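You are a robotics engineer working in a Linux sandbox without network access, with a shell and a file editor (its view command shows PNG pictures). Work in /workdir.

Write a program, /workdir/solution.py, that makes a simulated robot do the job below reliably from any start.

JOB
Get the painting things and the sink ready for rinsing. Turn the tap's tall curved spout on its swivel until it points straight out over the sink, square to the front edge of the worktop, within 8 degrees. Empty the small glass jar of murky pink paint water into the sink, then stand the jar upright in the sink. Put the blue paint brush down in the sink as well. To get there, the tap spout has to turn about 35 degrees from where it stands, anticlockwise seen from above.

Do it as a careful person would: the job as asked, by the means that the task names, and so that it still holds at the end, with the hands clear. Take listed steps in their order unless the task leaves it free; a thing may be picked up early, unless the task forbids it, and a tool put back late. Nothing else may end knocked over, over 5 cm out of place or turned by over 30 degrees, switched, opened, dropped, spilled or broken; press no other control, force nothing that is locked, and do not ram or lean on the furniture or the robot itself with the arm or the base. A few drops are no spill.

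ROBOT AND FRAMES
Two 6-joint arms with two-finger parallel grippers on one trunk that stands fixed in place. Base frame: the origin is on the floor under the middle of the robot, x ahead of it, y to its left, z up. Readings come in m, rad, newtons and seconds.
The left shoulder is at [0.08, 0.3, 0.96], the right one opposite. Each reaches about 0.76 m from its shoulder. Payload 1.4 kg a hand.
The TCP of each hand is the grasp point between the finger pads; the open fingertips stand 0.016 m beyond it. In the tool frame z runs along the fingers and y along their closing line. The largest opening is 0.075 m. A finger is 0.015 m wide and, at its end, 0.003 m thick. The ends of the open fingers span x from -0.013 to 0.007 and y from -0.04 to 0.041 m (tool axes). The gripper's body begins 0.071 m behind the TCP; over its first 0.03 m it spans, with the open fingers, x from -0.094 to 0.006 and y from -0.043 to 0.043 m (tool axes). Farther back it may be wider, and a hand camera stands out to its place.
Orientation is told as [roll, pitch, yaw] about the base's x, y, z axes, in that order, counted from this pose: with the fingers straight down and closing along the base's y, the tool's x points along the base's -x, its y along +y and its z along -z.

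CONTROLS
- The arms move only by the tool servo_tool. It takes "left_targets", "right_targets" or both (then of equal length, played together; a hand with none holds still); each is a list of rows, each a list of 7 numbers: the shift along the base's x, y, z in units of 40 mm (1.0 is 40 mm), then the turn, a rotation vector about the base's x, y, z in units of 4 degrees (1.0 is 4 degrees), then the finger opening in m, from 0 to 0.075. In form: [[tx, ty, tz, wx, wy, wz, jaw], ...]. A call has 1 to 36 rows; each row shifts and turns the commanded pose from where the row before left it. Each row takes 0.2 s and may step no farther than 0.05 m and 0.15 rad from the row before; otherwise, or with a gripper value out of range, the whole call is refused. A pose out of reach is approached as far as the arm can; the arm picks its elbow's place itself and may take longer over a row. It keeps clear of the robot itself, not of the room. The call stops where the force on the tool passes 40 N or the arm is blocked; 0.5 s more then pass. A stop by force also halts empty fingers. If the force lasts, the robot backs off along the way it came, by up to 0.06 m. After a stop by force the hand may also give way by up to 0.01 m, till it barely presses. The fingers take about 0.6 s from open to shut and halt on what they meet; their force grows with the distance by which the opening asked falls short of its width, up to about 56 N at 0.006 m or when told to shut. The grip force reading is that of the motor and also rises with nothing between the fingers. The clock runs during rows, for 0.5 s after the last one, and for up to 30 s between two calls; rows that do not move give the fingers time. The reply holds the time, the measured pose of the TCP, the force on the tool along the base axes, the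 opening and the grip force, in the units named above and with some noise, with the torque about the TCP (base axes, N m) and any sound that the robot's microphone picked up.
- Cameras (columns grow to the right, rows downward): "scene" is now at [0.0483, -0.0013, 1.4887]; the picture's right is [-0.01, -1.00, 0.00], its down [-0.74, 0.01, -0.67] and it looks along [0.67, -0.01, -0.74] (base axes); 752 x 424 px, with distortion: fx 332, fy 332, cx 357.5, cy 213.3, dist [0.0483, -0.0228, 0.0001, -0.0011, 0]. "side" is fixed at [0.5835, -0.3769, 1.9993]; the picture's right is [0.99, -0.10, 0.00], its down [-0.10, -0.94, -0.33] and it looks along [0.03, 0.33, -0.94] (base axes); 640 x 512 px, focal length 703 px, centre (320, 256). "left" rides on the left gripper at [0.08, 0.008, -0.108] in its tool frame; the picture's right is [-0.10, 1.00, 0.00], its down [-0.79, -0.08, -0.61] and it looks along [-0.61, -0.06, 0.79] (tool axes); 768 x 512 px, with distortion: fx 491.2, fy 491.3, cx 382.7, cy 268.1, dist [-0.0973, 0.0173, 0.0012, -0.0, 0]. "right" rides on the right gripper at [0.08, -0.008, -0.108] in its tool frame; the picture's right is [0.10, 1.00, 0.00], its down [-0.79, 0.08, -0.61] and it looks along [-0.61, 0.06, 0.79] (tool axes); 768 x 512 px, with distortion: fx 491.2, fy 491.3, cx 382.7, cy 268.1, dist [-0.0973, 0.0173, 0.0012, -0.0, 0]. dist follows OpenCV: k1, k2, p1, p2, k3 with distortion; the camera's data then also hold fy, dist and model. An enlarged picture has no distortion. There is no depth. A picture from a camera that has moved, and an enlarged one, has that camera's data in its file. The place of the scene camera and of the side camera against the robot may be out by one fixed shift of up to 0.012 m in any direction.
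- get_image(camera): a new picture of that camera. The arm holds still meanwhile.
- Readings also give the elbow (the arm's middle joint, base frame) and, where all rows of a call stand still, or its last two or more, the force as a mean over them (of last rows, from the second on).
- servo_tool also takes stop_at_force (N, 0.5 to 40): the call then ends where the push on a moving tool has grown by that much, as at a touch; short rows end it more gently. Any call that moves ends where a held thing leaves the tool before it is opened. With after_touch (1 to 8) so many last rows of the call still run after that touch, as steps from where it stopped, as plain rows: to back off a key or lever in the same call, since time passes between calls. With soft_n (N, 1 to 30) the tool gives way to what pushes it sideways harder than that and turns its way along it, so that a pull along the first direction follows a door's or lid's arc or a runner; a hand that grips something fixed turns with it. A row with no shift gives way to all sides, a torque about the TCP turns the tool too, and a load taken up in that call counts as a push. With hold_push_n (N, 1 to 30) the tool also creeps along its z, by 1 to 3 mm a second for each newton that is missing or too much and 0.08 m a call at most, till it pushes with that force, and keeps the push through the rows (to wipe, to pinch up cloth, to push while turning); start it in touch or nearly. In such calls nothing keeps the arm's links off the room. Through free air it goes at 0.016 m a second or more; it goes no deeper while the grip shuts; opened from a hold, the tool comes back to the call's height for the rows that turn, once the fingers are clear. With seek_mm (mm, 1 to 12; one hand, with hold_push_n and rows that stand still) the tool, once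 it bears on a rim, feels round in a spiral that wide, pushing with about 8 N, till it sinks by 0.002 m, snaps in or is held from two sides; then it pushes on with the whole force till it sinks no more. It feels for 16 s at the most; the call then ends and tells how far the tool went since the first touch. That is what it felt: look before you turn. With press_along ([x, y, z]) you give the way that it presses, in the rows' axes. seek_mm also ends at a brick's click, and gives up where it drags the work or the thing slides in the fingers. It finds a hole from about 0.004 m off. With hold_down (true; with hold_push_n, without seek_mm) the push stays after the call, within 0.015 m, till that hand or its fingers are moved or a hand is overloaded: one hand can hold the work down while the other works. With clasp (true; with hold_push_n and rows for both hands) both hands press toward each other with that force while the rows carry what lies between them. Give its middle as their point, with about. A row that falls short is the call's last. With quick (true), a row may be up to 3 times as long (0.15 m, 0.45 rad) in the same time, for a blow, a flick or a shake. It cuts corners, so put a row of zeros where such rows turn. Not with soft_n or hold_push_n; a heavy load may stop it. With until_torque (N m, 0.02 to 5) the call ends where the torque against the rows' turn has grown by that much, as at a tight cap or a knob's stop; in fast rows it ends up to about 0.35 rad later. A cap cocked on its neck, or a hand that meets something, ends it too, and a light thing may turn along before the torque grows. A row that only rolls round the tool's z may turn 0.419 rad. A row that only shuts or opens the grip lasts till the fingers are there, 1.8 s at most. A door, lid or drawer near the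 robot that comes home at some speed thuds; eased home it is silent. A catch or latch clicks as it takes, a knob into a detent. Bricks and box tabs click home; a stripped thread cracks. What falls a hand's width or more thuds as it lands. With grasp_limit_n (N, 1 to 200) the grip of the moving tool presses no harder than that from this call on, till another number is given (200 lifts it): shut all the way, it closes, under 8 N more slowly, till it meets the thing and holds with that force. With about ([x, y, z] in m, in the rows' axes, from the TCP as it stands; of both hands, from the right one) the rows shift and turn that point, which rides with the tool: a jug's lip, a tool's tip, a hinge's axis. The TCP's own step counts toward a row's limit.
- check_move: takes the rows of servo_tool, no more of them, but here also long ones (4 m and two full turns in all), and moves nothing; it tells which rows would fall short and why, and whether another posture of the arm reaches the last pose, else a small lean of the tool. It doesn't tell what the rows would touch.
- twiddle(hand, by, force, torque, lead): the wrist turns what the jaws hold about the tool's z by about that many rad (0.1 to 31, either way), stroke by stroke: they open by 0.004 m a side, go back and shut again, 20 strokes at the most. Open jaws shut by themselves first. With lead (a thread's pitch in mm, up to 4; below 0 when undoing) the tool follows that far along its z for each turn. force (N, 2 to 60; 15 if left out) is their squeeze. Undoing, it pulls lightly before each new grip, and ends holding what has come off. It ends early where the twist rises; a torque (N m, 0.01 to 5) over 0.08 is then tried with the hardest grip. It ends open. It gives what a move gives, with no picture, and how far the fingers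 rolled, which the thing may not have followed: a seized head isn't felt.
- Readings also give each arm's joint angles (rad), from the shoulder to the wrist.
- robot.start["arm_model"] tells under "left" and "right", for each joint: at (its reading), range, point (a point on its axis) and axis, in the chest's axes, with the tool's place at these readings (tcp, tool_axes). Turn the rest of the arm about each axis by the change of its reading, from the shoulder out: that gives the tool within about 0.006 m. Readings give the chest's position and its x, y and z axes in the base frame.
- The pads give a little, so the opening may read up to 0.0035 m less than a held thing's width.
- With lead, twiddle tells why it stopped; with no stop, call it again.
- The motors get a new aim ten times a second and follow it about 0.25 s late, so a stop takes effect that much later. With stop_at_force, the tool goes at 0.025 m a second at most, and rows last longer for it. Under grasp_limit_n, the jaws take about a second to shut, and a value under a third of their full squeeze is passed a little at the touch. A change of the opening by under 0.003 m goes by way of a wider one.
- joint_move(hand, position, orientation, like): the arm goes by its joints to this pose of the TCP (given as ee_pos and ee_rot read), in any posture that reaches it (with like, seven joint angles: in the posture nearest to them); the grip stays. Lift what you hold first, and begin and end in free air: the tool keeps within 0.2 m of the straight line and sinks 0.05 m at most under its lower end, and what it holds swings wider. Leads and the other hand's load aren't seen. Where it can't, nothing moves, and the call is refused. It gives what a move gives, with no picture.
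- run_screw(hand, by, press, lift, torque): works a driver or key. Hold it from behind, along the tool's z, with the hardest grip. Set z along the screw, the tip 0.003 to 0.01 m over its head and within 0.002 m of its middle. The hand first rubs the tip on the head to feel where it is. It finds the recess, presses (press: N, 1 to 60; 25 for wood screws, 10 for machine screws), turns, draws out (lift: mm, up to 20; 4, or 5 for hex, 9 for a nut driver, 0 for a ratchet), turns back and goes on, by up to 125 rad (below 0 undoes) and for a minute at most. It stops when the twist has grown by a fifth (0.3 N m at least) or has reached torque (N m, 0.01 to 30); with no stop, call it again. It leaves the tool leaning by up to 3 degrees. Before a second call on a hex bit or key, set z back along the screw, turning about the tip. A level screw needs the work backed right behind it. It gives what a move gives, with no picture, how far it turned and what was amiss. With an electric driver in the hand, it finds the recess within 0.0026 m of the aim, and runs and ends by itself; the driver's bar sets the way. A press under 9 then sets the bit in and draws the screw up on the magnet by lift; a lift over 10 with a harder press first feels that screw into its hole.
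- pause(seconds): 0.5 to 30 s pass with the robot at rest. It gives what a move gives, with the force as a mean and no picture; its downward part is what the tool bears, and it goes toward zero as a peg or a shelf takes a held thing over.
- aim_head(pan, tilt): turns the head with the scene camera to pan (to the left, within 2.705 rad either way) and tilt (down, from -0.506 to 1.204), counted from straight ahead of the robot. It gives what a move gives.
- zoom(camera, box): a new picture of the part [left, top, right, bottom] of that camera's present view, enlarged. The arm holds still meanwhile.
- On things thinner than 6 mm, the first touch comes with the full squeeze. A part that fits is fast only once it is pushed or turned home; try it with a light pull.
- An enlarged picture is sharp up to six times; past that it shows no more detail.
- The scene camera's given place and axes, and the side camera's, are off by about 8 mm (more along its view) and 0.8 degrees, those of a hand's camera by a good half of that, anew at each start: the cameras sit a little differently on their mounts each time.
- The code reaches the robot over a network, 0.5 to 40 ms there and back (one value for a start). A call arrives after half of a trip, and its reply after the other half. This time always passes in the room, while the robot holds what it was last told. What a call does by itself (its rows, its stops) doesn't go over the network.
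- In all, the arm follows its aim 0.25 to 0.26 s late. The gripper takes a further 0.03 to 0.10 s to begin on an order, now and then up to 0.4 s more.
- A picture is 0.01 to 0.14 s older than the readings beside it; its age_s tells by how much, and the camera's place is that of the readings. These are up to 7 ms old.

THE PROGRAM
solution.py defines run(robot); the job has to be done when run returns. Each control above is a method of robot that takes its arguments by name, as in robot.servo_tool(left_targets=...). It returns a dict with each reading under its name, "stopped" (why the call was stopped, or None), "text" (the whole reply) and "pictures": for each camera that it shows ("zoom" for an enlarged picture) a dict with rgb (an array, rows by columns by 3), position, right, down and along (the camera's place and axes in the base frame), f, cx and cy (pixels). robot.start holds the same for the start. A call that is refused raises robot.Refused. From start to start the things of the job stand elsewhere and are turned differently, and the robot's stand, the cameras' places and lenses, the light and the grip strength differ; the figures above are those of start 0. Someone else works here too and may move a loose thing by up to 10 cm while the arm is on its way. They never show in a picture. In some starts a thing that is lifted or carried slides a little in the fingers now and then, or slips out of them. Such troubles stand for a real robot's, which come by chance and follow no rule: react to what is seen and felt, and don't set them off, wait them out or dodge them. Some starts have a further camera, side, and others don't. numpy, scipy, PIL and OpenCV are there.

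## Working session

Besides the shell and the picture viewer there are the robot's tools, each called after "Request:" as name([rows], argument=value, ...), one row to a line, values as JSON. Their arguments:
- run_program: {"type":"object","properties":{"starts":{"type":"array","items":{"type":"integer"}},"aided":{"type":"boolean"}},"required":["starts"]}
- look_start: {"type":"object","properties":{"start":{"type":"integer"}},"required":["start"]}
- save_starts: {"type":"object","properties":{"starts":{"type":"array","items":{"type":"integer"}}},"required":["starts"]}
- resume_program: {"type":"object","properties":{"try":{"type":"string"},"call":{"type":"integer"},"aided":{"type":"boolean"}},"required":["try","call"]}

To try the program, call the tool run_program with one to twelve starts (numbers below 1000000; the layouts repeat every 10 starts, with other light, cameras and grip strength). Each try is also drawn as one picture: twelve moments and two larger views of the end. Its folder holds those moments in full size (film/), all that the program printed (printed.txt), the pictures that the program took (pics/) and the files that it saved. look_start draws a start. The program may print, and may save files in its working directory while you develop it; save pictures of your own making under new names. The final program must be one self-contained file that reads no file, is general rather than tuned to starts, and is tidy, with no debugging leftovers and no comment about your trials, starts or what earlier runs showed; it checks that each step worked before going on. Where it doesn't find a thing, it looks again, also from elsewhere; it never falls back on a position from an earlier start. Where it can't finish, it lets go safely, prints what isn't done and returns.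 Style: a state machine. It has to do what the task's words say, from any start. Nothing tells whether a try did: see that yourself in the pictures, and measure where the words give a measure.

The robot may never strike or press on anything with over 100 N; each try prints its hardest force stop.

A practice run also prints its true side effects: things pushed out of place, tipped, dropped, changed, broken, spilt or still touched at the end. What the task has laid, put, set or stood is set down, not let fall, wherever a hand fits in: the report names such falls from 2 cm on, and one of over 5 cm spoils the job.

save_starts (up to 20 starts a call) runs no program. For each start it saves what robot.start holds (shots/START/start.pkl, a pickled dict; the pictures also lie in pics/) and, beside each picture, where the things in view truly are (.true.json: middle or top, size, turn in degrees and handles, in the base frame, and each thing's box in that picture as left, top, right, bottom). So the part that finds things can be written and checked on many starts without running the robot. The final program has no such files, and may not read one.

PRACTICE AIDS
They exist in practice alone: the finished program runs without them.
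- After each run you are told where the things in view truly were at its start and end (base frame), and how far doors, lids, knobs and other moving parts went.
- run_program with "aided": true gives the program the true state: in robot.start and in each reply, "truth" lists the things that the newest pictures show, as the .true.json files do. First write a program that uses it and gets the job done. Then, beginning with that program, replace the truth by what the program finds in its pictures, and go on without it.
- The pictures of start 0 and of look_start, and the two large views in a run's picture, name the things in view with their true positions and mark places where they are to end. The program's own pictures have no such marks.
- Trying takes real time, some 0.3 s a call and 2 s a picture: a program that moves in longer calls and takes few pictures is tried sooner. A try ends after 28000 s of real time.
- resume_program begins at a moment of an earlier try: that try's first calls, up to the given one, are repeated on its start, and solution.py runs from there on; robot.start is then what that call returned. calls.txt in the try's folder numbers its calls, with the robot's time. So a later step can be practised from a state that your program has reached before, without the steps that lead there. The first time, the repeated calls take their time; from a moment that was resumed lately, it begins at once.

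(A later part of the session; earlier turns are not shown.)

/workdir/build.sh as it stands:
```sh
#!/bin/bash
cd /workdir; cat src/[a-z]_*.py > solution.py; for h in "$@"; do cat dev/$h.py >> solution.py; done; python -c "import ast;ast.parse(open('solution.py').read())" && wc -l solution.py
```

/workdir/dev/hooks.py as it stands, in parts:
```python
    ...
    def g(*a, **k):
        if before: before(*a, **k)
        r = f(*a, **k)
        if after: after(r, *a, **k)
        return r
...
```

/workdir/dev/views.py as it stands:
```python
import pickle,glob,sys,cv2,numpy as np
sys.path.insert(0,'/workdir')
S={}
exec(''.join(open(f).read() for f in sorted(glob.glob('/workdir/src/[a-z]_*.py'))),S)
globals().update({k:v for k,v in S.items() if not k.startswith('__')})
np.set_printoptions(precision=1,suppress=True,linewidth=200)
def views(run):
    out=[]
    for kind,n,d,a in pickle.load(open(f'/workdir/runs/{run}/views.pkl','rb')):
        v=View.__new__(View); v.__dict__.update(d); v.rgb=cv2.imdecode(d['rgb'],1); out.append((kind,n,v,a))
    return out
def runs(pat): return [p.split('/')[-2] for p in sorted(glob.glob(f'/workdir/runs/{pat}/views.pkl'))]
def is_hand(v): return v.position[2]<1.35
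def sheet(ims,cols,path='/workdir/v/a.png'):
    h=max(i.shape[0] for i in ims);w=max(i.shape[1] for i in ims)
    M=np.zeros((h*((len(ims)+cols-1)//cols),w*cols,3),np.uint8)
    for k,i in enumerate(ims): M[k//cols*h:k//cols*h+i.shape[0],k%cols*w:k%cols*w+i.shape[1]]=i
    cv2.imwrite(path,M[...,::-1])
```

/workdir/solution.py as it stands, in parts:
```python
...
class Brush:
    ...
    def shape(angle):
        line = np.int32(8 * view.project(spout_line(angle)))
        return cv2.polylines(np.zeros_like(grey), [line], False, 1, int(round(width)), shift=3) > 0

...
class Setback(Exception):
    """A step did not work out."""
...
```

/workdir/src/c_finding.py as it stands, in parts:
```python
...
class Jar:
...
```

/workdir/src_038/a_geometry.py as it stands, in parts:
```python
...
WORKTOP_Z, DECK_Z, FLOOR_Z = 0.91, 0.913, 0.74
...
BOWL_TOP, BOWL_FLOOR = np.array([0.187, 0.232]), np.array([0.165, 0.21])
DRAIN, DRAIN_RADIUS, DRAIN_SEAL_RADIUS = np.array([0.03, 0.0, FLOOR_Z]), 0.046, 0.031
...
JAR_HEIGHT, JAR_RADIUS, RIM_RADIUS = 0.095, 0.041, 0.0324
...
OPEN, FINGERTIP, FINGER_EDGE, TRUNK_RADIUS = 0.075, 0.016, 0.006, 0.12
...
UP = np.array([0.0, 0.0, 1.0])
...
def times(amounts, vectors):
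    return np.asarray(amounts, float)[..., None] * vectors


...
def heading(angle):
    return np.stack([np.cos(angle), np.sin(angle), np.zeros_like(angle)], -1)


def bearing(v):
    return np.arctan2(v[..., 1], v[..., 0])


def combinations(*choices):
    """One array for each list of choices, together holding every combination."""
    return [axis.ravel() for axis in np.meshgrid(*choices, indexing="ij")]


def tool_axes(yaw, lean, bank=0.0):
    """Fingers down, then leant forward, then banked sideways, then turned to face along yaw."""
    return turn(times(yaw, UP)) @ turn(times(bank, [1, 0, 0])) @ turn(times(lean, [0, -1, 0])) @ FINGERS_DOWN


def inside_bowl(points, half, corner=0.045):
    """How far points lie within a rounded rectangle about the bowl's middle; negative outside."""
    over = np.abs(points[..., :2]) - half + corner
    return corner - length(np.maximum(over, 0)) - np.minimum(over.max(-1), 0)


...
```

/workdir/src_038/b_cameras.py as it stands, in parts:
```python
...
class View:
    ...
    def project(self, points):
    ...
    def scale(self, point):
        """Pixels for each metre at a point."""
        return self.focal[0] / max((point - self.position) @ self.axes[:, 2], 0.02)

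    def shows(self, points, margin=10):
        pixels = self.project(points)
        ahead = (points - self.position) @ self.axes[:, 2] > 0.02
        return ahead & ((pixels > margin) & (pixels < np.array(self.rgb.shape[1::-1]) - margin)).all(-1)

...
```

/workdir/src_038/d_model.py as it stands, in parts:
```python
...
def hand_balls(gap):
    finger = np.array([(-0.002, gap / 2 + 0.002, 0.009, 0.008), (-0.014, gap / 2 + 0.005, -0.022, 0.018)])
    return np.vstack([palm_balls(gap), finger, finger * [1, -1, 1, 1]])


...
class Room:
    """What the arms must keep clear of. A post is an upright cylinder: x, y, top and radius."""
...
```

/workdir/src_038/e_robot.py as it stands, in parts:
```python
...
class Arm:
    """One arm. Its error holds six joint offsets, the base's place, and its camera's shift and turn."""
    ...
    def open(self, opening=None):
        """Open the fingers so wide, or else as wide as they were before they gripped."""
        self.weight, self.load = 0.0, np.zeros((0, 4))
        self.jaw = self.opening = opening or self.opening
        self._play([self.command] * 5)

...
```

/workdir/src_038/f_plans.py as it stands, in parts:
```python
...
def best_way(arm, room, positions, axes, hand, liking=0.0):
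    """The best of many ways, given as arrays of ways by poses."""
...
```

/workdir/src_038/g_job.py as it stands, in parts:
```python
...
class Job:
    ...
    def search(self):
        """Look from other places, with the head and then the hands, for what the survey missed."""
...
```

View /workdir/runs/040_start918258/film.png

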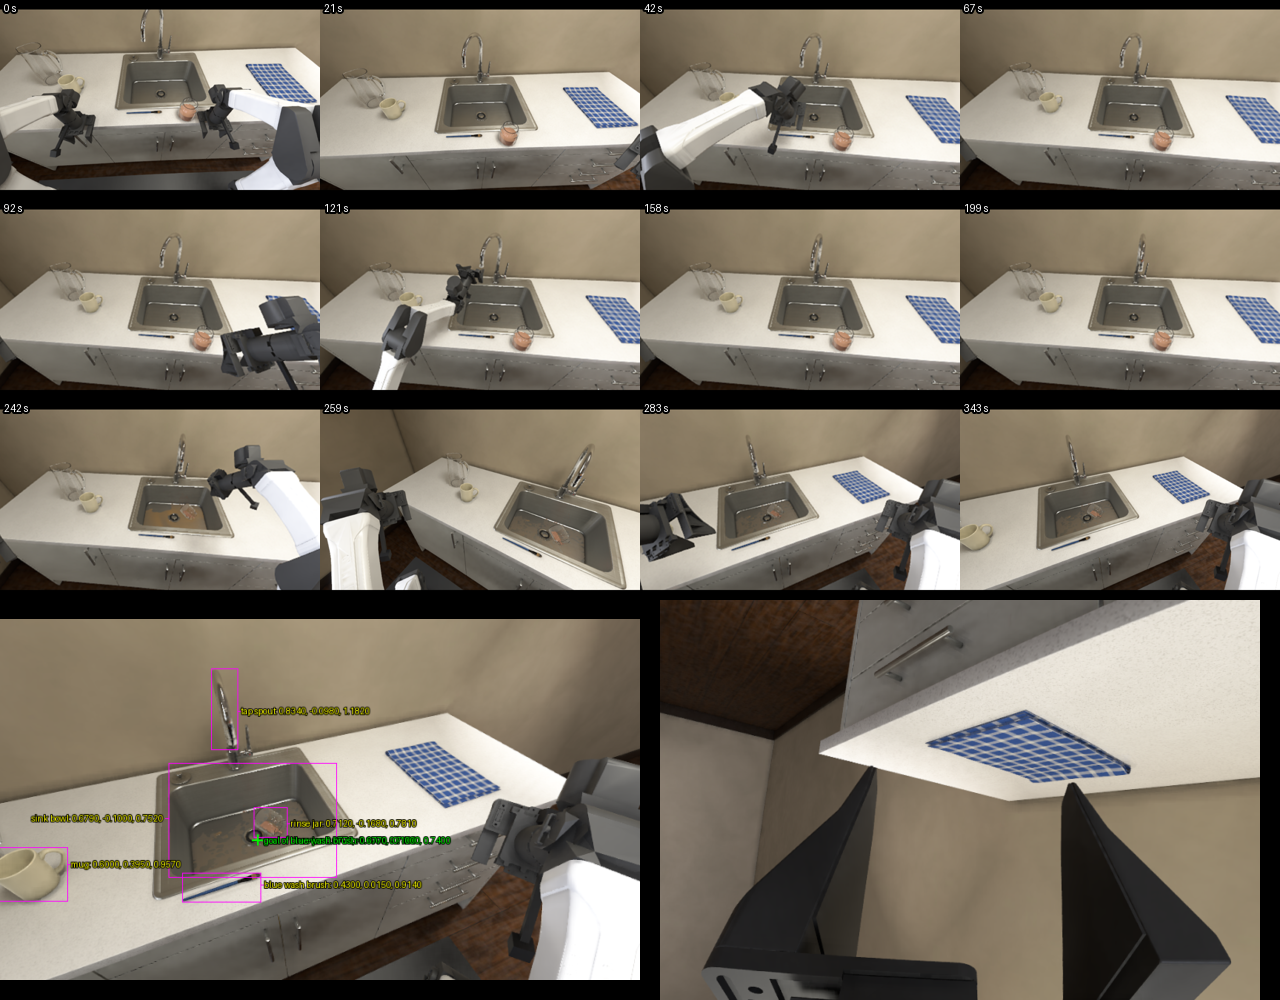

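```bash
cd /workdir && cat > dev/t63.py <<'EOF'
import glob, re, sys
n = quiet = 0
for p in sorted(glob.glob(f'/workdir/runs/{sys.argv[1]}/printed.txt')):
    state, seq, seqs = '', None, []
    for l in open(p):
        if l.startswith('=='): state = l[3:].strip()
        m = re.search(r' t(\d+) . at \[(.*?)\].*gap ([\d.-]+) ([\d.]+) ?(.*)', l)
        if not m: continue
        t, at, gap, f, stop = int(m[1]), m[2].split(), float(m[3]), float(m[4]), m[5]
        if state == 'PICK_JAR' and seq is None and gap < 20 and f > 30: seq = []; seqs.append(seq); t0 = t
        if seq is not None:
            if gap > 20: seq = None
            else: seq.append((state[0], t - t0, gap, f, 'left' in stop))
    for s in seqs:
        n += 1; g = [x[2] for x in s]
        if max([a - b for a, b in zip(g, g[1:])] + [0]) < 1.0: quiet += 1; continue
        out, last = [], 99
        for k, x in enumerate(s):
            if abs(x[2] - last) > 0.55 or k < 2: out.append(f"{x[0]}{x[1]}:{x[2]}{'!' if x[4] else ''}"); last = x[2]
        print(p.split('/')[-2].replace('_start', '/'), int(s[0][3]), ' '.join(out), '.. t', s[-1][1])
print(n, quiet)
EOF
python dev/t63.py '0[1-4]*' | awk -F/ '$1>=14 || NF==1'
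```

```text
014/35 59 P0:11.4 P3:11.4 E11:10.6 E28:9.0 .. t 53
014/38 54 P0:11.4 P2:11.4 E10:9.8 E37:8.2 .. t 54
015/45 60 P0:11.3 P2:11.3 P10:10.5 E35:9.8 S38:8.8 .. t 45
015/47 53 P0:11.5 P3:11.5 E23:9.4 .. t 52
015/48 54 P0:11.2 P3:11.2 P6:0.1! .. t 6
015/48 54 P0:9.0 P3:9.0 E36:8.4 S40:7.3 .. t 53
015/51 57 P0:11.7 P3:11.1 E18:10.1 E40:8.3 .. t 56
015/54 58 P0:10.1 P3:10.0 E15:9.0 E25:8.3 .. t 51
016/0 55 P0:11.6 P3:11.6 S15:10.5 .. t 21
016/49 55 P0:11.7 P3:10.5 .. t 13
017/61 57 P0:12.3 P2:9.6 E35:8.4 .. t 45
017/63 53 P0:11.3 P2:11.3 E14:10.1 E22:9.3 .. t 45
017/64 59 P0:11.2 P3:11.2 P11:8.6 S43:6.0 .. t 56
017/65 59 P0:11.9 P3:10.5 E23:9.5 E35:8.5 .. t 47
017/66 51 P0:11.7 P3:9.4 E41:7.8 .. t 57
017/67 52 P0:11.0 P2:11.0 E40:9.0 .. t 51
017/68 55 P0:11.6 P3:10.7 E23:9.8 E36:8.5 S41:7.2 .. t 53
017/69 56 P0:11.8 P3:10.0 E37:9.3 S41:8.5 .. t 54
017/70 55 P0:11.0 P3:11.0 E22:10.4 S42:9.0 .. t 48
017/71 57 P0:11.5 P3:6.1 .. t 19
018/63 54 P0:11.4 P3:11.3 E16:10.3 .. t 47
018/69 56 P0:11.8 P3:10.8 E27:9.3 E40:7.7 .. t 59
019/5 60 P0:11.8 P2:11.1 P6:0.0! .. t 6
019/5 60 P0:10.5 P2:10.5 E31:7.9 .. t 43
020/13 53 P0:11.7 P3:11.5 E37:8.9 S41:8.2 .. t 49
021/33 53 P0:11.3 P3:11.3 P10:10.4 E15:9.7 E23:8.2 E34:7.5 S39:6.1 .. t 54
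021/43 53 P0:11.9 P2:11.1 E24:9.0 E27:8.1 .. t 49
022/41 57 P0:11.7 P3:11.7 S40:9.3 .. t 48
022/64 59 P0:10.7 P3:2.9 R20:2.1 R22:2.8 R29:0.0! .. t 29
022/67 52 P0:11.4 P3:11.4 E35:10.8 S40:9.8 .. t 47
022/69 55 P0:12.7 P3:10.6 E23:8.5 .. t 47
023/2 58 P0:12.2 P3:10.8 .. t 35
023/64 59 P0:11.0 P3:2.2 R5:2.9 .. t 9
023/64 58 P0:11.6 P3:11.6 P8:0.0! .. t 8
023/64 59 P0:11.1 P3:9.5 R24:8.7 .. t 27
023/64 59 P0:10.4 P3:10.2 E25:9.4 R46:8.1 .. t 86
023/71 56 P0:11.8 P3:10.8 P9:9.6 .. t 20
023/71 56 P0:9.8 P3:9.8 P8:0.0! .. t 8
024/81 57 P0:11.6 P2:11.6 E35:10.0 S39:9.1 .. t 47
024/82 58 P0:11.4 P2:6.4 .. t 9
024/82 58 P0:10.2 P3:0.0 .. t 3
024/82 58 P0:9.4 P2:9.4 E14:8.4 E21:7.8 E34:6.7 .. t 52
024/83 54 P0:12.2 P3:11.1 E22:10.5 .. t 48
024/84 59 P0:11.1 P3:11.1 E42:9.9 .. t 55
024/85 60 P0:12.2 P3:10.6 .. t 58
024/86 51 P0:11.4 P3:9.4 .. t 48
024/90 56 P0:11.7 P3:11.6 E16:10.7 E23:9.5 S44:8.3 .. t 52
025/102 58 P0:11.4 P3:11.4 P9:10.3 E14:9.5 S43:8.8 .. t 46
025/103 54 P0:12.0 P3:3.2 R5:3.8 .. t 9
025/103 53 P0:11.5 P2:11.0 E36:9.7 .. t 48
025/94 59 P0:11.3 P2:11.3 P10:10.6 E17:9.2 E41:8.6 .. t 54
025/95 59 P0:12.3 P3:12.2 E24:8.7 .. t 51
025/99 56 P0:12.1 P3:12.1 E23:9.4 E35:8.5 .. t 47
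027/1 57 P0:11.8 P3:11.8 E17:10.6 E28:9.7 E38:9.1 .. t 50
027/5 60 P0:11.4 P3:11.3 S44:9.4 .. t 52
027/8 54 P0:8.1 P2:7.0 .. t 26
027/8 55 P0:11.5 P3:11.5 P10:9.2 .. t 48
030/20170 56 P0:8.0 P3:0.0! .. t 3
030/20170 55 P0:11.4 P3:11.4 E16:9.9 .. t 34
030/31281 57 P0:11.7 P3:11.7 P10:10.3 .. t 47
037/1 57 P0:11.2 P3:11.1 E36:10.0 S40:8.9 R80:7.9 .. t 90
037/20170 55 P0:11.8 P3:10.6 .. t 26
037/20170 55 P0:11.1 P2:11.1 E16:9.5 S41:8.9 R74:8.1 .. t 95
037/4 58 P0:11.2 P2:10.0 R67:9.3 .. t 94
039/167895 60 P0:11.6 P3:10.1 .. t 50
039/278906 52 P0:12.4 P3:0.0! .. t 4
039/490128 54 P0:11.7 P3:11.0 E36:8.3 .. t 50
039/512340 56 P0:11.3 P2:11.3 E45:10.2 E46:9.2 .. t 61
039/623451 56 P0:12.0 P3:10.2 .. t 48
040/130470 55 P0:10.9 P2:10.9 E15:9.3 E23:8.0 S42:6.9 S47:6.0 .. t 57
040/140475 59 P0:12.0 P3:12.0 E32:11.2 E43:7.5 S49:6.2 .. t 64
040/463703 54 P0:12.1 P3:10.9 E23:9.8 .. t 48
040/574814 59 P0:10.2 P3:10.1 S46:8.5 .. t 59
040/685925 60 P0:11.7 P3:10.2 .. t 50
040/796036 52 P0:12.0 P3:12.0 S46:8.8 .. t 54
040/918258 55 P0:11.8 P2:9.3 P8:0.1! .. t 9
157 81
```

```bash
cd /workdir && for p in runs/0[1-4]*/printed.txt; do awk -v n=$(basename $(dirname $p)) '/^==/{s=$2} /held thing l/ && / at \[/{print n, s, "|", prev2, "|", prev, "|", $0} / at \[/{prev2=prev; prev=$0}' $p; done | sed 's/  */ /g; s/\[ /[/g; s/ miss \[[^]]*\] qlag \[[^]]*\] [-+0]* F \[[^]]*\]//g; s/ (.* hand): the held thing[^{]*/ /; s/#[0-9]* //g; s/_start/\//' | cut -c1-230
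```

```text
011/32 EMPTY_JAR | t160 r at [-266.2 -181.6 1003.1] gap 66.6 58.1 | t163 r at [-265.5 -182.1 1031.6] gap 66.6 57.3 | t167 r at [-150.7 -93.9 1053.2] gap 0.1 43.4 stopped in row 22 {'heard': 'thud'}
011/35 STAND_JAR | t225 r at [-91.6 39.7 1008. ] gap 64.6 57.8 | t233 r at [-80.4 -5.3 968. ] gap 64.6 57.8 | t237 r at [32.9 -79. 1026.7] gap 0.0 46.1 stopped in row 11 {'heard': 'thud'}
011/38 EMPTY_JAR | t195 r at [-267. -95.5 1005.9] gap 65.0 54.7 | t198 r at [-268.2 -95. 1031.6] gap 64.9 55.2 | t202 r at [-134.7 -103.2 1049.5] gap 0.1 42.1 stopped in row 21 {'heard': 'thud'}
015/48 PICK_JAR | t210 r at [-265.1 -60.7 988.6] gap 11.2 54.8 | t213 r at [-266.5 -59.3 1012.4] gap 11.2 54.7 | t216 r at [-228.7 -72.7 1072.3] gap 0.1 42.1 stopped in row 13 
019/5 PICK_JAR | t222 r at [-280.6 45.7 1009.2] gap 11.1 59.6 | t224 r at [-279.7 45.4 1014. ] gap 11.1 59.7 | t226 r at [-244.5 44.6 1061.9] gap 0.0 46.2 stopped in row 8 
022/64 RECOVER | t208 l at [-244.6 155.9 1023.9] gap 2.8 58.8 | t210 l at [-244.5 155.9 1023.9] gap 2.8 58.9 | t214 l at [-386.2 523.4 1121.7] gap 0.0 45.7 stopped in row 18 {'heard': 'crash'}
023/64 PICK_JAR | t366 l at [-209.4 77.9 989.9] gap 11.6 58.7 | t369 l at [-207.4 75.5 1019.7] gap 11.6 59.4 | t374 l at [-216.3 66.7 1046.7] gap 0.0 45.4 stopped in row 24 
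023/71 PICK_JAR | t273 r at [-251. -2.7 990.4] gap 9.8 56.8 | t276 r at [-251.7 -3.4 1017.3] gap 9.8 57.1 | t281 r at [-125.4 -83.2 1093.6] gap 0.0 43.7 stopped in row 24 
030/20170 PICK_JAR | t253 r at [-301.9 144.7 1001.7] gap 36.1 0.0 {'stops so far': 1} | t254 r at [-299.2 143.4 1004.3] gap 8.0 56.2 {'stops so far': 1} | t257 r at [-291.1 151.7 1059.2] gap 0.0 42.0 stopped in row 11 {'stops so f
039/278906 PICK_JAR | t186 r at [-276.9 68.3 988.2] gap 35.7 0.1 | t188 r at [-279.7 68.6 986.6] gap 12.4 52.0 | t191 r at [-272.1 71.4 1024.2] gap 0.0 40.2 stopped in row 11 
040/463703 LAY_BRUSH | t280 r at [-150.1 348.9 930.9] gap 6.6 54.5 | t284 r at [-151.8 346.5 960.2] gap 7.0 54.3 | t287 r at [-23.2 217.6 1073.8] gap 0.2 41.5 stopped in row 11 
040/918258 PICK_JAR | t234 r at [-252.8 -124.9 987.5] gap 11.8 55.1 | t236 r at [-252.6 -126.6 1011.9] gap 9.3 55.3 | t242 r at [-142.4 -130.4 1110.6] gap 0.1 41.9 stopped in row 28 {'heard': 'thud, thud'}
```

```bash
cd /workdir && sed -n '1,141p' src/c_finding.py; cd dev && python - <<'EOF'
from views import *
ims = []
for r in ('040_start918258', '023_start71'):
    V = views(r); seen = set(); L = []
    for k, n, v, a in V:
        if n not in seen and n > (90 if '918' in r else 125) and v.shows(DRAIN) :
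            seen.add(n); L.append((n, v))
    print(r, [(n, is_hand(v), int(v.scale(DRAIN))) for n, v in L])
EOF
```

```text
# ---------------------------------------------------------------------------------------------
# Finding the things
# ---------------------------------------------------------------------------------------------

@dataclass(eq=False)
class Jar:
    rim: np.ndarray
    axis: np.ndarray
    full: bool = False

    @property
    def in_sink(self):
        return self.rim[2] < WORKTOP_Z

    def balls(self):
        return balls_at(self.rim - np.outer([0.034, 0.07], self.axis), 0.047)

    def carried(self, position, axes):
        """Where a jar that is given in tool axes is at this pose of the tool."""
        return Jar(position + apply(axes, self.rim), apply(axes, self.axis))

    def post(self):
        return (*self.rim, JAR_RADIUS)


@dataclass(eq=False)
class Brush:
    middle: np.ndarray
    direction: float

    @property
    def in_sink(self):
        return self.middle[2] < (WORKTOP_Z + FLOOR_Z) / 2

    def balls(self):
        along = np.linspace(-BRUSH_LENGTH / 2, BRUSH_LENGTH / 2, 16)
        return balls_at(self.middle + np.outer(along, heading(self.direction)), 0.012)


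def blobs(mask, least):
    """The pixels of each patch of a mask that has at least so many, the largest first."""
    _, labels, stats, _ = cv2.connectedComponentsWithStats(mask.astype(np.uint8))
    sizes = stats[1:, cv2.CC_STAT_AREA]
    return [np.argwhere(labels == k + 1)[:, ::-1] for k in np.argsort(-sizes) if sizes[k] >= least]


def tint(view, channel, against, grey=None):
    """How much one colour outweighs another, counted from the grey pixels, or else from the brightest."""
    logs = view.logs(1.0)
    excess, darkest = logs[..., channel] - logs[..., against], logs.min(-1)
    return excess - np.median(excess[darkest >= np.percentile(darkest, 85) if grey is None else grey])


def busyness(view, blur=1.0):
    return np.hypot(*np.gradient(view.logs(blur).mean(-1)))


def on_worktop(points, margin=0.0):
    x, y = points[..., 0], points[..., 1]
    return (x > WORKTOP_FRONT + margin) & (x < WORKTOP_BACK - margin) & (np.abs(y) < 0.95)


def resting_level(view, pixel, height):
    """The level of the surface under what a pixel shows at some height over it, or None."""
    if inside_bowl(view.on_level(pixel, DECK_Z + height)[0], BOWL_TOP) > 0:
        return FLOOR_Z
    point = view.on_level(pixel, WORKTOP_Z + height)[0]
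    if not on_worktop(point):
        return None
    return DECK_Z if point[0] > DECK_FRONT and abs(point[1]) < DECK_SIDE else WORKTOP_Z


def find_spout(view):
    """The spout's angle, from its glinting shape before the plain wall; None if it does not show."""
    width = 2 * TUBE_RADIUS * view.scale(TAP + [-BEND_RADIUS, 0, BEND_Z])
    grey = cv2.GaussianBlur(view.rgb[..., 1], (0, 0), 1.0)
    wall = cv2.medianBlur(grey, 2 * int(3 * width) + 1)
    odd = np.abs(np.log((grey + 10.0) / (wall + 10.0))) + 4 * busyness(view)
    votes = np.tanh((odd - 0.15) / 0.08)

    def shape(angle):
        line = np.int32(8 * view.project(spout_line(angle)))
        return cv2.polylines(np.zeros_like(grey), [line], False, 1, int(round(width)), shift=3) > 0

    best = max(np.radians(np.arange(-75, 75, 0.5)), key=lambda angle: votes[shape(angle)].sum())
    return best if votes[shape(best)].mean() > 0.5 else None


def find_water(view):
    """About where the rim is of a jar with pink water in it, or None."""
    pink = ndimage.binary_opening(tint(view, 0, 1) > 0.2, iterations=2)
    for pixels in blobs(pink, 40):
        level = resting_level(view, pixels.mean(0), 0.028)
        if level is not None:
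            water = view.on_level(pixels.mean(0), level + 0.028)[0]
            if 0.035 < np.sqrt(len(pixels)) / view.scale(water) < 0.12:
                return np.r_[water[:2], level + JAR_HEIGHT]
    return None


def shows_water(view, jar, fingers):
    """Whether a close view shows the lower half of the jar pinker than the pixels of the grey fingers."""
    inside = jar.rim - 0.065 * jar.axis + 0.015 * ALL_WAYS
    return np.mean(sample(tint(view, 0, 1, fingers), view.project(inside)) > 0.09) > 0.4


def rim_scorer(view, near, blur):
    """A function that tells how well the jar's dark rim shows round given middles."""
    scale = view.scale(near)
    image, width = view.logs(max(blur * scale, 0.6))[..., 0], max((0.0015 + 2 * blur) * scale, 2)
    circle = RIM_RADIUS * heading(np.linspace(0, 2 * np.pi, 40, endpoint=False))

    def score(rims):
        pixels = view.project(rims[:, None] + circle)
        across = width * unit(np.roll(pixels, 1, 1) - np.roll(pixels, -1, 1))[..., ::-1] * [1, -1]
        dip = np.minimum(sample(image, pixels + across), sample(image, pixels - across)) - sample(image, pixels)
        return np.tanh(np.maximum(np.nan_to_num(dip), -0.02) / 0.15).mean(1)
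    return score


def fit_rim(view, guess, spread, least=0.45):
    """The middle of an upright jar's rim, sought so far along x, y and z round the guess, or None."""
    rng = np.random.default_rng(0)
    rims = guess + spread * rng.uniform(-1, 1, (int(3000 + 1e6 * spread[0] * spread[1]), 3))
    for blur, rounds, keep in ((0.001, 0, 300), (0.0006, 8, 150), (0.0003, 20, 1)):
        score = rim_scorer(view, guess, blur)
        rims = evolve(score, rims, rounds, rng)[:keep]
    return rims[0] if score(rims)[0] > least else None


def find_jar(view, zoom, last):
    """The upright jar, sought over pink water, round where it last was and in the bowl, or None."""
    water = find_water(view)
    areas = [(water, 0.025), (last and last.rim, 0.1), ((FLOOR_Z + JAR_HEIGHT) * UP, 0.17)]
    for guess, spread in areas:
        if guess is not None and view.shows(guess):
            rim = fit_rim(zoom(guess, spread + 0.07), guess, (spread, spread, 0))
            if rim is not None:
                return Jar(rim, UP, full=water is not None and length(rim - water) < JAR_RADIUS)
    return None

040_start918258 [(97, np.False_, 702), (98, np.False_, 820), (103, np.False_, 1937), (104, np.False_, 903), (105, np.False_, 733), (110, np.False_, 2111), (111, np.False_, 750), (112, np.False_, 779), (114, np.True_, 739), (116, np.True_, 743), (125, np.True_, 748), (131, np.True_, 680)]
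023_start71 [(130, np.False_, 739), (131, np.False_, 773), (133, np.True_, 639), (135, np.True_, 765), (140, np.True_, 695), (155, np.False_, 1100), (156, np.False_, 800), (161, np.False_, 1002), (162, np.False_, 742), (167, np.False_, 1090), (168, np.False_, 773), (170, np.True_, 720), (172, np.True_, 730), (174, np.True_, 731), (176, np.True_, 750), (180, np.True_, 763), (186, np.True_, 898)]
```

```bash
cd /workdir/dev && python - <<'EOF'
from views import *
ims = []
for r, ns in (('040_start918258', (98, 114, 116, 131)), ('023_start71', (156, 170, 180, 186))):
    V = {n: v for k, n, v, a in views(r)}
    for n in ns:
        v = V[n]; p = np.array([0.033, -0.068, 0.78]) if '918' in r else np.array([0.0, -0.05, 0.78])
        c = v.project(p); s = v.scale(p) * (0.12 if '918' in r else 0.2)
        ims.append(cv2.resize(cv2.getRectSubPix(v.rgb, (int(2*s), int(2*s)), tuple(map(float, c))), (300, 300), interpolation=cv2.INTER_CUBIC))
sheet(ims, 4)
EOF
```

```text
(no output)
```

View /workdir/v/a.png

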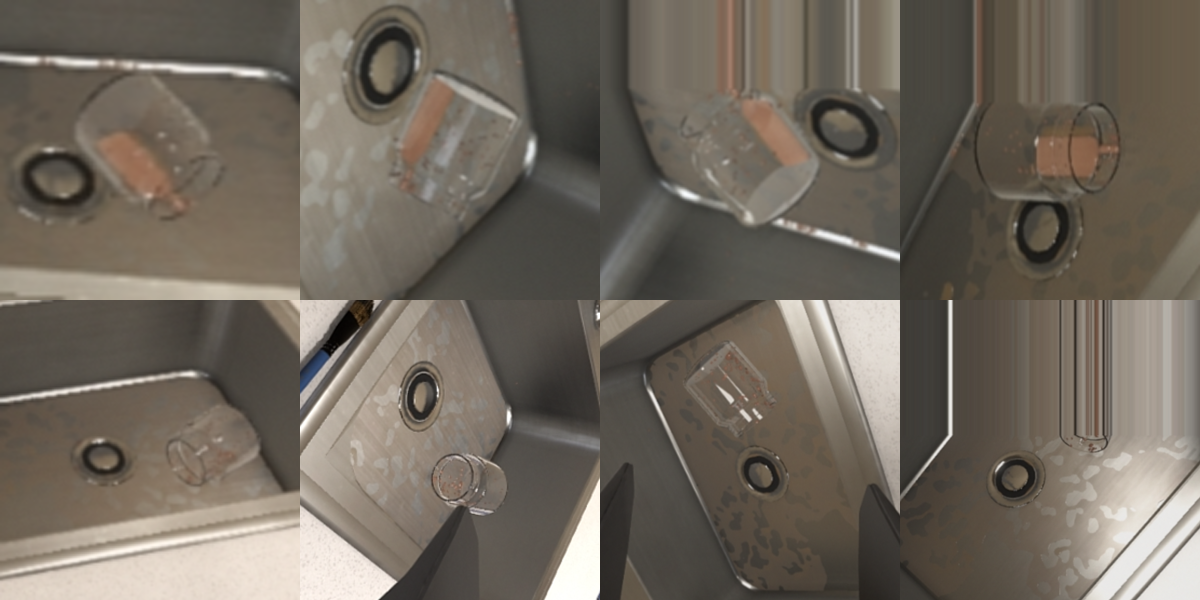

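```bash
cd /workdir && sed -n '1,140p' src/a_geometry.py | grep -v '^$' | sed -n '14,100p'; grep -n "def evolve" -A16 src/*.py | cut -d- -f3- ; ls dev/*.py | grep -v "/t[0-9]" | tr '\n' ' '
```

```text
from scipy import ndimage
from scipy.optimize import least_squares
from scipy.spatial.transform import Rotation, Slerp
# The worktop and the sink.
WORKTOP_Z, DECK_Z, FLOOR_Z = 0.91, 0.913, 0.74
WORKTOP_FRONT, WORKTOP_BACK = -0.3165, 0.308
DECK_FRONT, DECK_BACK, DECK_SIDE = -0.2255, 0.2865, 0.271
BOWL_TOP, BOWL_FLOOR = np.array([0.187, 0.232]), np.array([0.165, 0.21])
DRAIN, DRAIN_RADIUS, DRAIN_SEAL_RADIUS = np.array([0.03, 0.0, FLOOR_Z]), 0.046, 0.031
# The tap.
TAP = np.array([0.235, 0.0, 0.0])
BEND_RADIUS, BEND_Z, NOZZLE_Z, TUBE_RADIUS = 0.095, 1.166, 1.115, 0.012
# The jar and the brush.
JAR_HEIGHT, JAR_RADIUS, RIM_RADIUS = 0.095, 0.041, 0.0324
FULL_WEIGHT, EMPTY_WEIGHT = 3.4, 1.7
BRUSH_LENGTH, HANDLE_LENGTH, HANDLE_RADIUS = 0.18, 0.127, 0.004
# The robot.
OPEN, FINGERTIP, FINGER_EDGE, TRUNK_RADIUS = 0.075, 0.016, 0.006, 0.12
FINGERS_DOWN = np.diag([-1.0, 1.0, -1.0])
# How the things are handled. The jar is wider than the jaws, so its wall is pinched from above.
STRAIGHT = np.radians(5)        # the spout is straight within this angle
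PINCH_LEAN = np.radians(40)     # the fingers lean forward by this angle, for the sake of reach
PINCH_BANK = np.radians(15)     # and outward by this one, along the jar's shoulder
PINCH_DEPTH = 0.03              # their tips go so far under the rim
PINCH_GAP = 0.036               # and pass the wall with this opening
LEAST_PINCH = 0.007             # shut closer than this, they hold too little of the curved wall
PIVOT_PER_GAP = 55.0            # as the jar pivots toward the line of the fingers, they close further
POUR_TILT = np.radians(135)     # at this tilt the jar's shoulder runs dry as well
BRUSH_GAP = 0.028               # the fingers go round the brush with this opening, and at one of these leans
BRUSH_LEANS = np.radians([-12, 0, 12, 24, 34, 42])
UP = np.array([0.0, 0.0, 1.0])
ALL_WAYS = Rotation.create_group("I").apply([0.8, 0.48, 0.36])
# ---------------------------------------------------------------------------------------------
# Geometry
# ---------------------------------------------------------------------------------------------
def length(v):
    return np.linalg.norm(v, axis=-1)
def unit(v):
    return np.asarray(v, float) / (length(v)[..., None] + 1e-12)
def times(amounts, vectors):
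    return np.asarray(amounts, float)[..., None] * vectors
def turn(vector):
    return Rotation.from_rotvec(np.reshape(vector, (-1, 3))).as_matrix().reshape(*np.shape(vector), 3)
def turn_vector(matrix):
    return Rotation.from_matrix(np.reshape(matrix, (-1, 3, 3))).as_rotvec().reshape(np.shape(matrix)[:-1])
def apply(matrices, vectors):
    return np.einsum("...ij,...j->...i", matrices, vectors)
def heading(angle):
    return np.stack([np.cos(angle), np.sin(angle), np.zeros_like(angle)], -1)
def bearing(v):
    return np.arctan2(v[..., 1], v[..., 0])
def combinations(*choices):
    """One array for each list of choices, together holding every combination."""
    return [axis.ravel() for axis in np.meshgrid(*choices, indexing="ij")]
def tool_axes(yaw, lean, bank=0.0):
    """Fingers down, then leant forward, then banked sideways, then turned to face along yaw."""
    return turn(times(yaw, UP)) @ turn(times(bank, [1, 0, 0])) @ turn(times(lean, [0, -1, 0])) @ FINGERS_DOWN
def inside_bowl(points, half, corner=0.045):
    """How far points lie within a rounded rectangle about the bowl's middle; negative outside."""
    over = np.abs(points[..., :2]) - half + corner
    return corner - length(np.maximum(over, 0)) - np.minimum(over.max(-1), 0)
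def balls_at(points, radius):
    return np.column_stack([points, np.broadcast_to(radius, len(points))])
def spout_line(angle):
    """The middle line of the spout from its foot to its outlet; angle 0 is straight out."""
    bend = np.linspace(0, np.pi, 19)
    out = BEND_RADIUS * np.r_[0, 1 - np.cos(bend), 2]
    height = np.r_[1.0, BEND_Z + BEND_RADIUS * np.sin(bend), NOZZLE_Z + TUBE_RADIUS]
    return TAP - np.outer(out, heading(angle)) + np.outer(height, UP)
def evolve(score, guesses, rounds, rng):
    """Improve a crowd of guesses by differential evolution, and return it with the best first."""
    guesses = guesses.copy()
    values = score(guesses)
    for _ in range(rounds):
        leaders = guesses[rng.choice(np.argsort(-values)[:len(values) // 5], len(values))]
        offspring = guesses + 0.5 * (leaders - guesses + rng.permutation(guesses) - rng.permutation(guesses))
        new_values = score(offspring)
        better = new_values > values
        guesses[better], values[better] = offspring[better], new_values[better]
    return guesses[np.argsort(-values)]
src/a_geometry.py:121:def evolve(score, guesses, rounds, rng):
    """Improve a crowd of guesses by differential evolution, and return it with the best first."""
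    guesses = guesses.copy()
    values = score(guesses)
    for _ in range(rounds):
        leaders = guesses[rng.choice(np.argsort(-values)[:len(values) // 5], len(values))]
        offspring = guesses + 0.5 * (leaders - guesses + rng.permutation(guesses) - rng.permutation(guesses))
        new_values = score(offspring)
        better = new_values > values
        guesses[better], values[better] = offspring[better], new_values[better]
    return guesses[np.argsort(-values)]


dev/exp1.py dev/exp_a.py dev/exp_b.py dev/exp_base.py dev/exp_c.py dev/exp_d.py dev/exp_doubt.py dev/exp_e.py dev/exp_f.py dev/exp_fault.py dev/exp_lift.py dev/exp_moved.py dev/exp_pinch.py dev/exp_skew.py dev/exp_stops.py dev/exp_text.py dev/exp_turn.py dev/fake.py dev/held.py dev/hooks.py dev/hooks_hold.py dev/hooks_pics.py dev/kin.py dev/lib.py dev/old_fit.py dev/piv.py dev/plan0.py dev/reg.py dev/run1.py dev/run2.py dev/run3.py dev/see.py dev/sol_009.py dev/sol_011.py dev/solution_028.py dev/solution_029.py dev/util.py dev/views.py 
```

```bash
cd /workdir/dev && cat > t64.py <<'EOF'
from views import *
import multiprocessing as mp
class R:
    start = pickle.load(open(sorted(glob.glob('/workdir/shots/*/start.pkl'))[0], 'rb'))
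def arms(bx, by):
    A = [Arm(R, s) for s in ('left', 'right')]
    for a in A: a.error[6:9] = [-bx, -by, 0]
    return A
SINKS = [(0.679, -0.2), (0.629, -0.3), (0.679, -0.1), (0.679, -0.3), (0.679, 0.0), (0.679, -0.1), (0.629, -0.25), (0.679, 0.0), (0.679, -0.1), (0.629, -0.25)]
def plan_neck(arm, room, jar):
    flip, lean, bank = combinations([0, np.pi], np.radians(np.arange(-50, 51, 10)), np.radians(np.arange(-50, 51, 10)))
    axes = tool_axes(bearing(jar.axis) + flip, lean, bank)[:, None]
    positions = jar.rim - 0.01 * jar.axis - times([0.06, 0.006, 0.006], axes[..., 2]) + times([0, 0, 0.06], UP)
    w = best_way(arm, room, positions, axes, hand_balls(OPEN), -lean ** 2 - bank ** 2)
    return w
def one(seed):
    rng = np.random.default_rng(seed)
    while True:
        mid, ax = np.r_[rng.uniform(-1, 1, 2) * BOWL_FLOOR, FLOOR_Z + JAR_RADIUS], heading(rng.uniform(-np.pi, np.pi))
        c = np.array([mid + a * 0.047 * ax + b * 0.037 * np.cross(ax, UP) for a in (1, -1) for b in (1, -1)])
        if inside_bowl(c, BOWL_FLOOR).min() > 0: break
    jar = Jar(mid + 0.047 * ax, ax)
    w = max([plan_neck(a, Room(0.0, []), jar) for a in arms(*SINKS[seed % 10])], key=lambda w: w.worth)
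    return (*mid[:2], bearing(ax), w.ease, np.degrees(np.arcsin(w.axes[0][:, 2] @ ax)), np.degrees(np.arcsin(abs(w.axes[0][2, 1]))))
if __name__ == '__main__':
    X = np.array(mp.Pool(4).map(one, range(400)))
    for name, m in (('all', X[:, 0] < 9), ('back', X[:, 0] > 0.04), ('mid', abs(X[:, 0]) < 0.04), ('front', X[:, 0] < -0.04)):
        print(name, m.sum(), [(t, round(np.mean(X[m, 3] > t), 2)) for t in (0, 0.4, 1)])
    ok = X[:, 3] > 0.4; print(np.percentile(X[ok, 4], [5, 25, 50, 75, 95]), np.percentile(X[ok, 5], [5, 25, 50, 75, 95]))
EOF
time python t64.py
```

```text
all 400 [(0, np.float64(0.62)), (0.4, np.float64(0.49)), (1, np.float64(0.27))]
back 140 [(0, np.float64(0.57)), (0.4, np.float64(0.39)), (1, np.float64(0.17))]
mid 139 [(0, np.float64(0.73)), (0.4, np.float64(0.65)), (1, np.float64(0.38))]
front 121 [(0, np.float64(0.53)), (0.4, np.float64(0.42)), (1, np.float64(0.26))]
[-43. -20.  10.  30.  50.] [ 0. 10. 20. 30. 40.]
real	0m2.032s
user	0m2.427s
sys	0m0.129s
```

```bash
cd /workdir && rm -rf src_040 && cp -r src src_040 && bash build.sh && cp solution.py dev/solution_040.py && cat > dev/exp_drop.py <<'EOF'

# Test of the recovery: the hand lets go of the jar over the bowl, once.
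_dropped = []
_follow = Arm.follow
def _f(arm, positions, axes, *a, **k):
    if len(arm.load) and np.shape(positions) == (5, 3) and not _dropped:
        _dropped.append(1); n = int(np.random.default_rng().integers(4, 6))
        _follow(arm, positions[:n], axes[:n], *a, **k)
        arm.open(0.02); arm.goal = arm.command
        raise Setback('TEST drop')
    _follow(arm, positions, axes, *a, **k)
Arm.follow = _f
EOF
bash build.sh hooks exp_drop
```

```text
1493 solution.py
1558 solution.py
```

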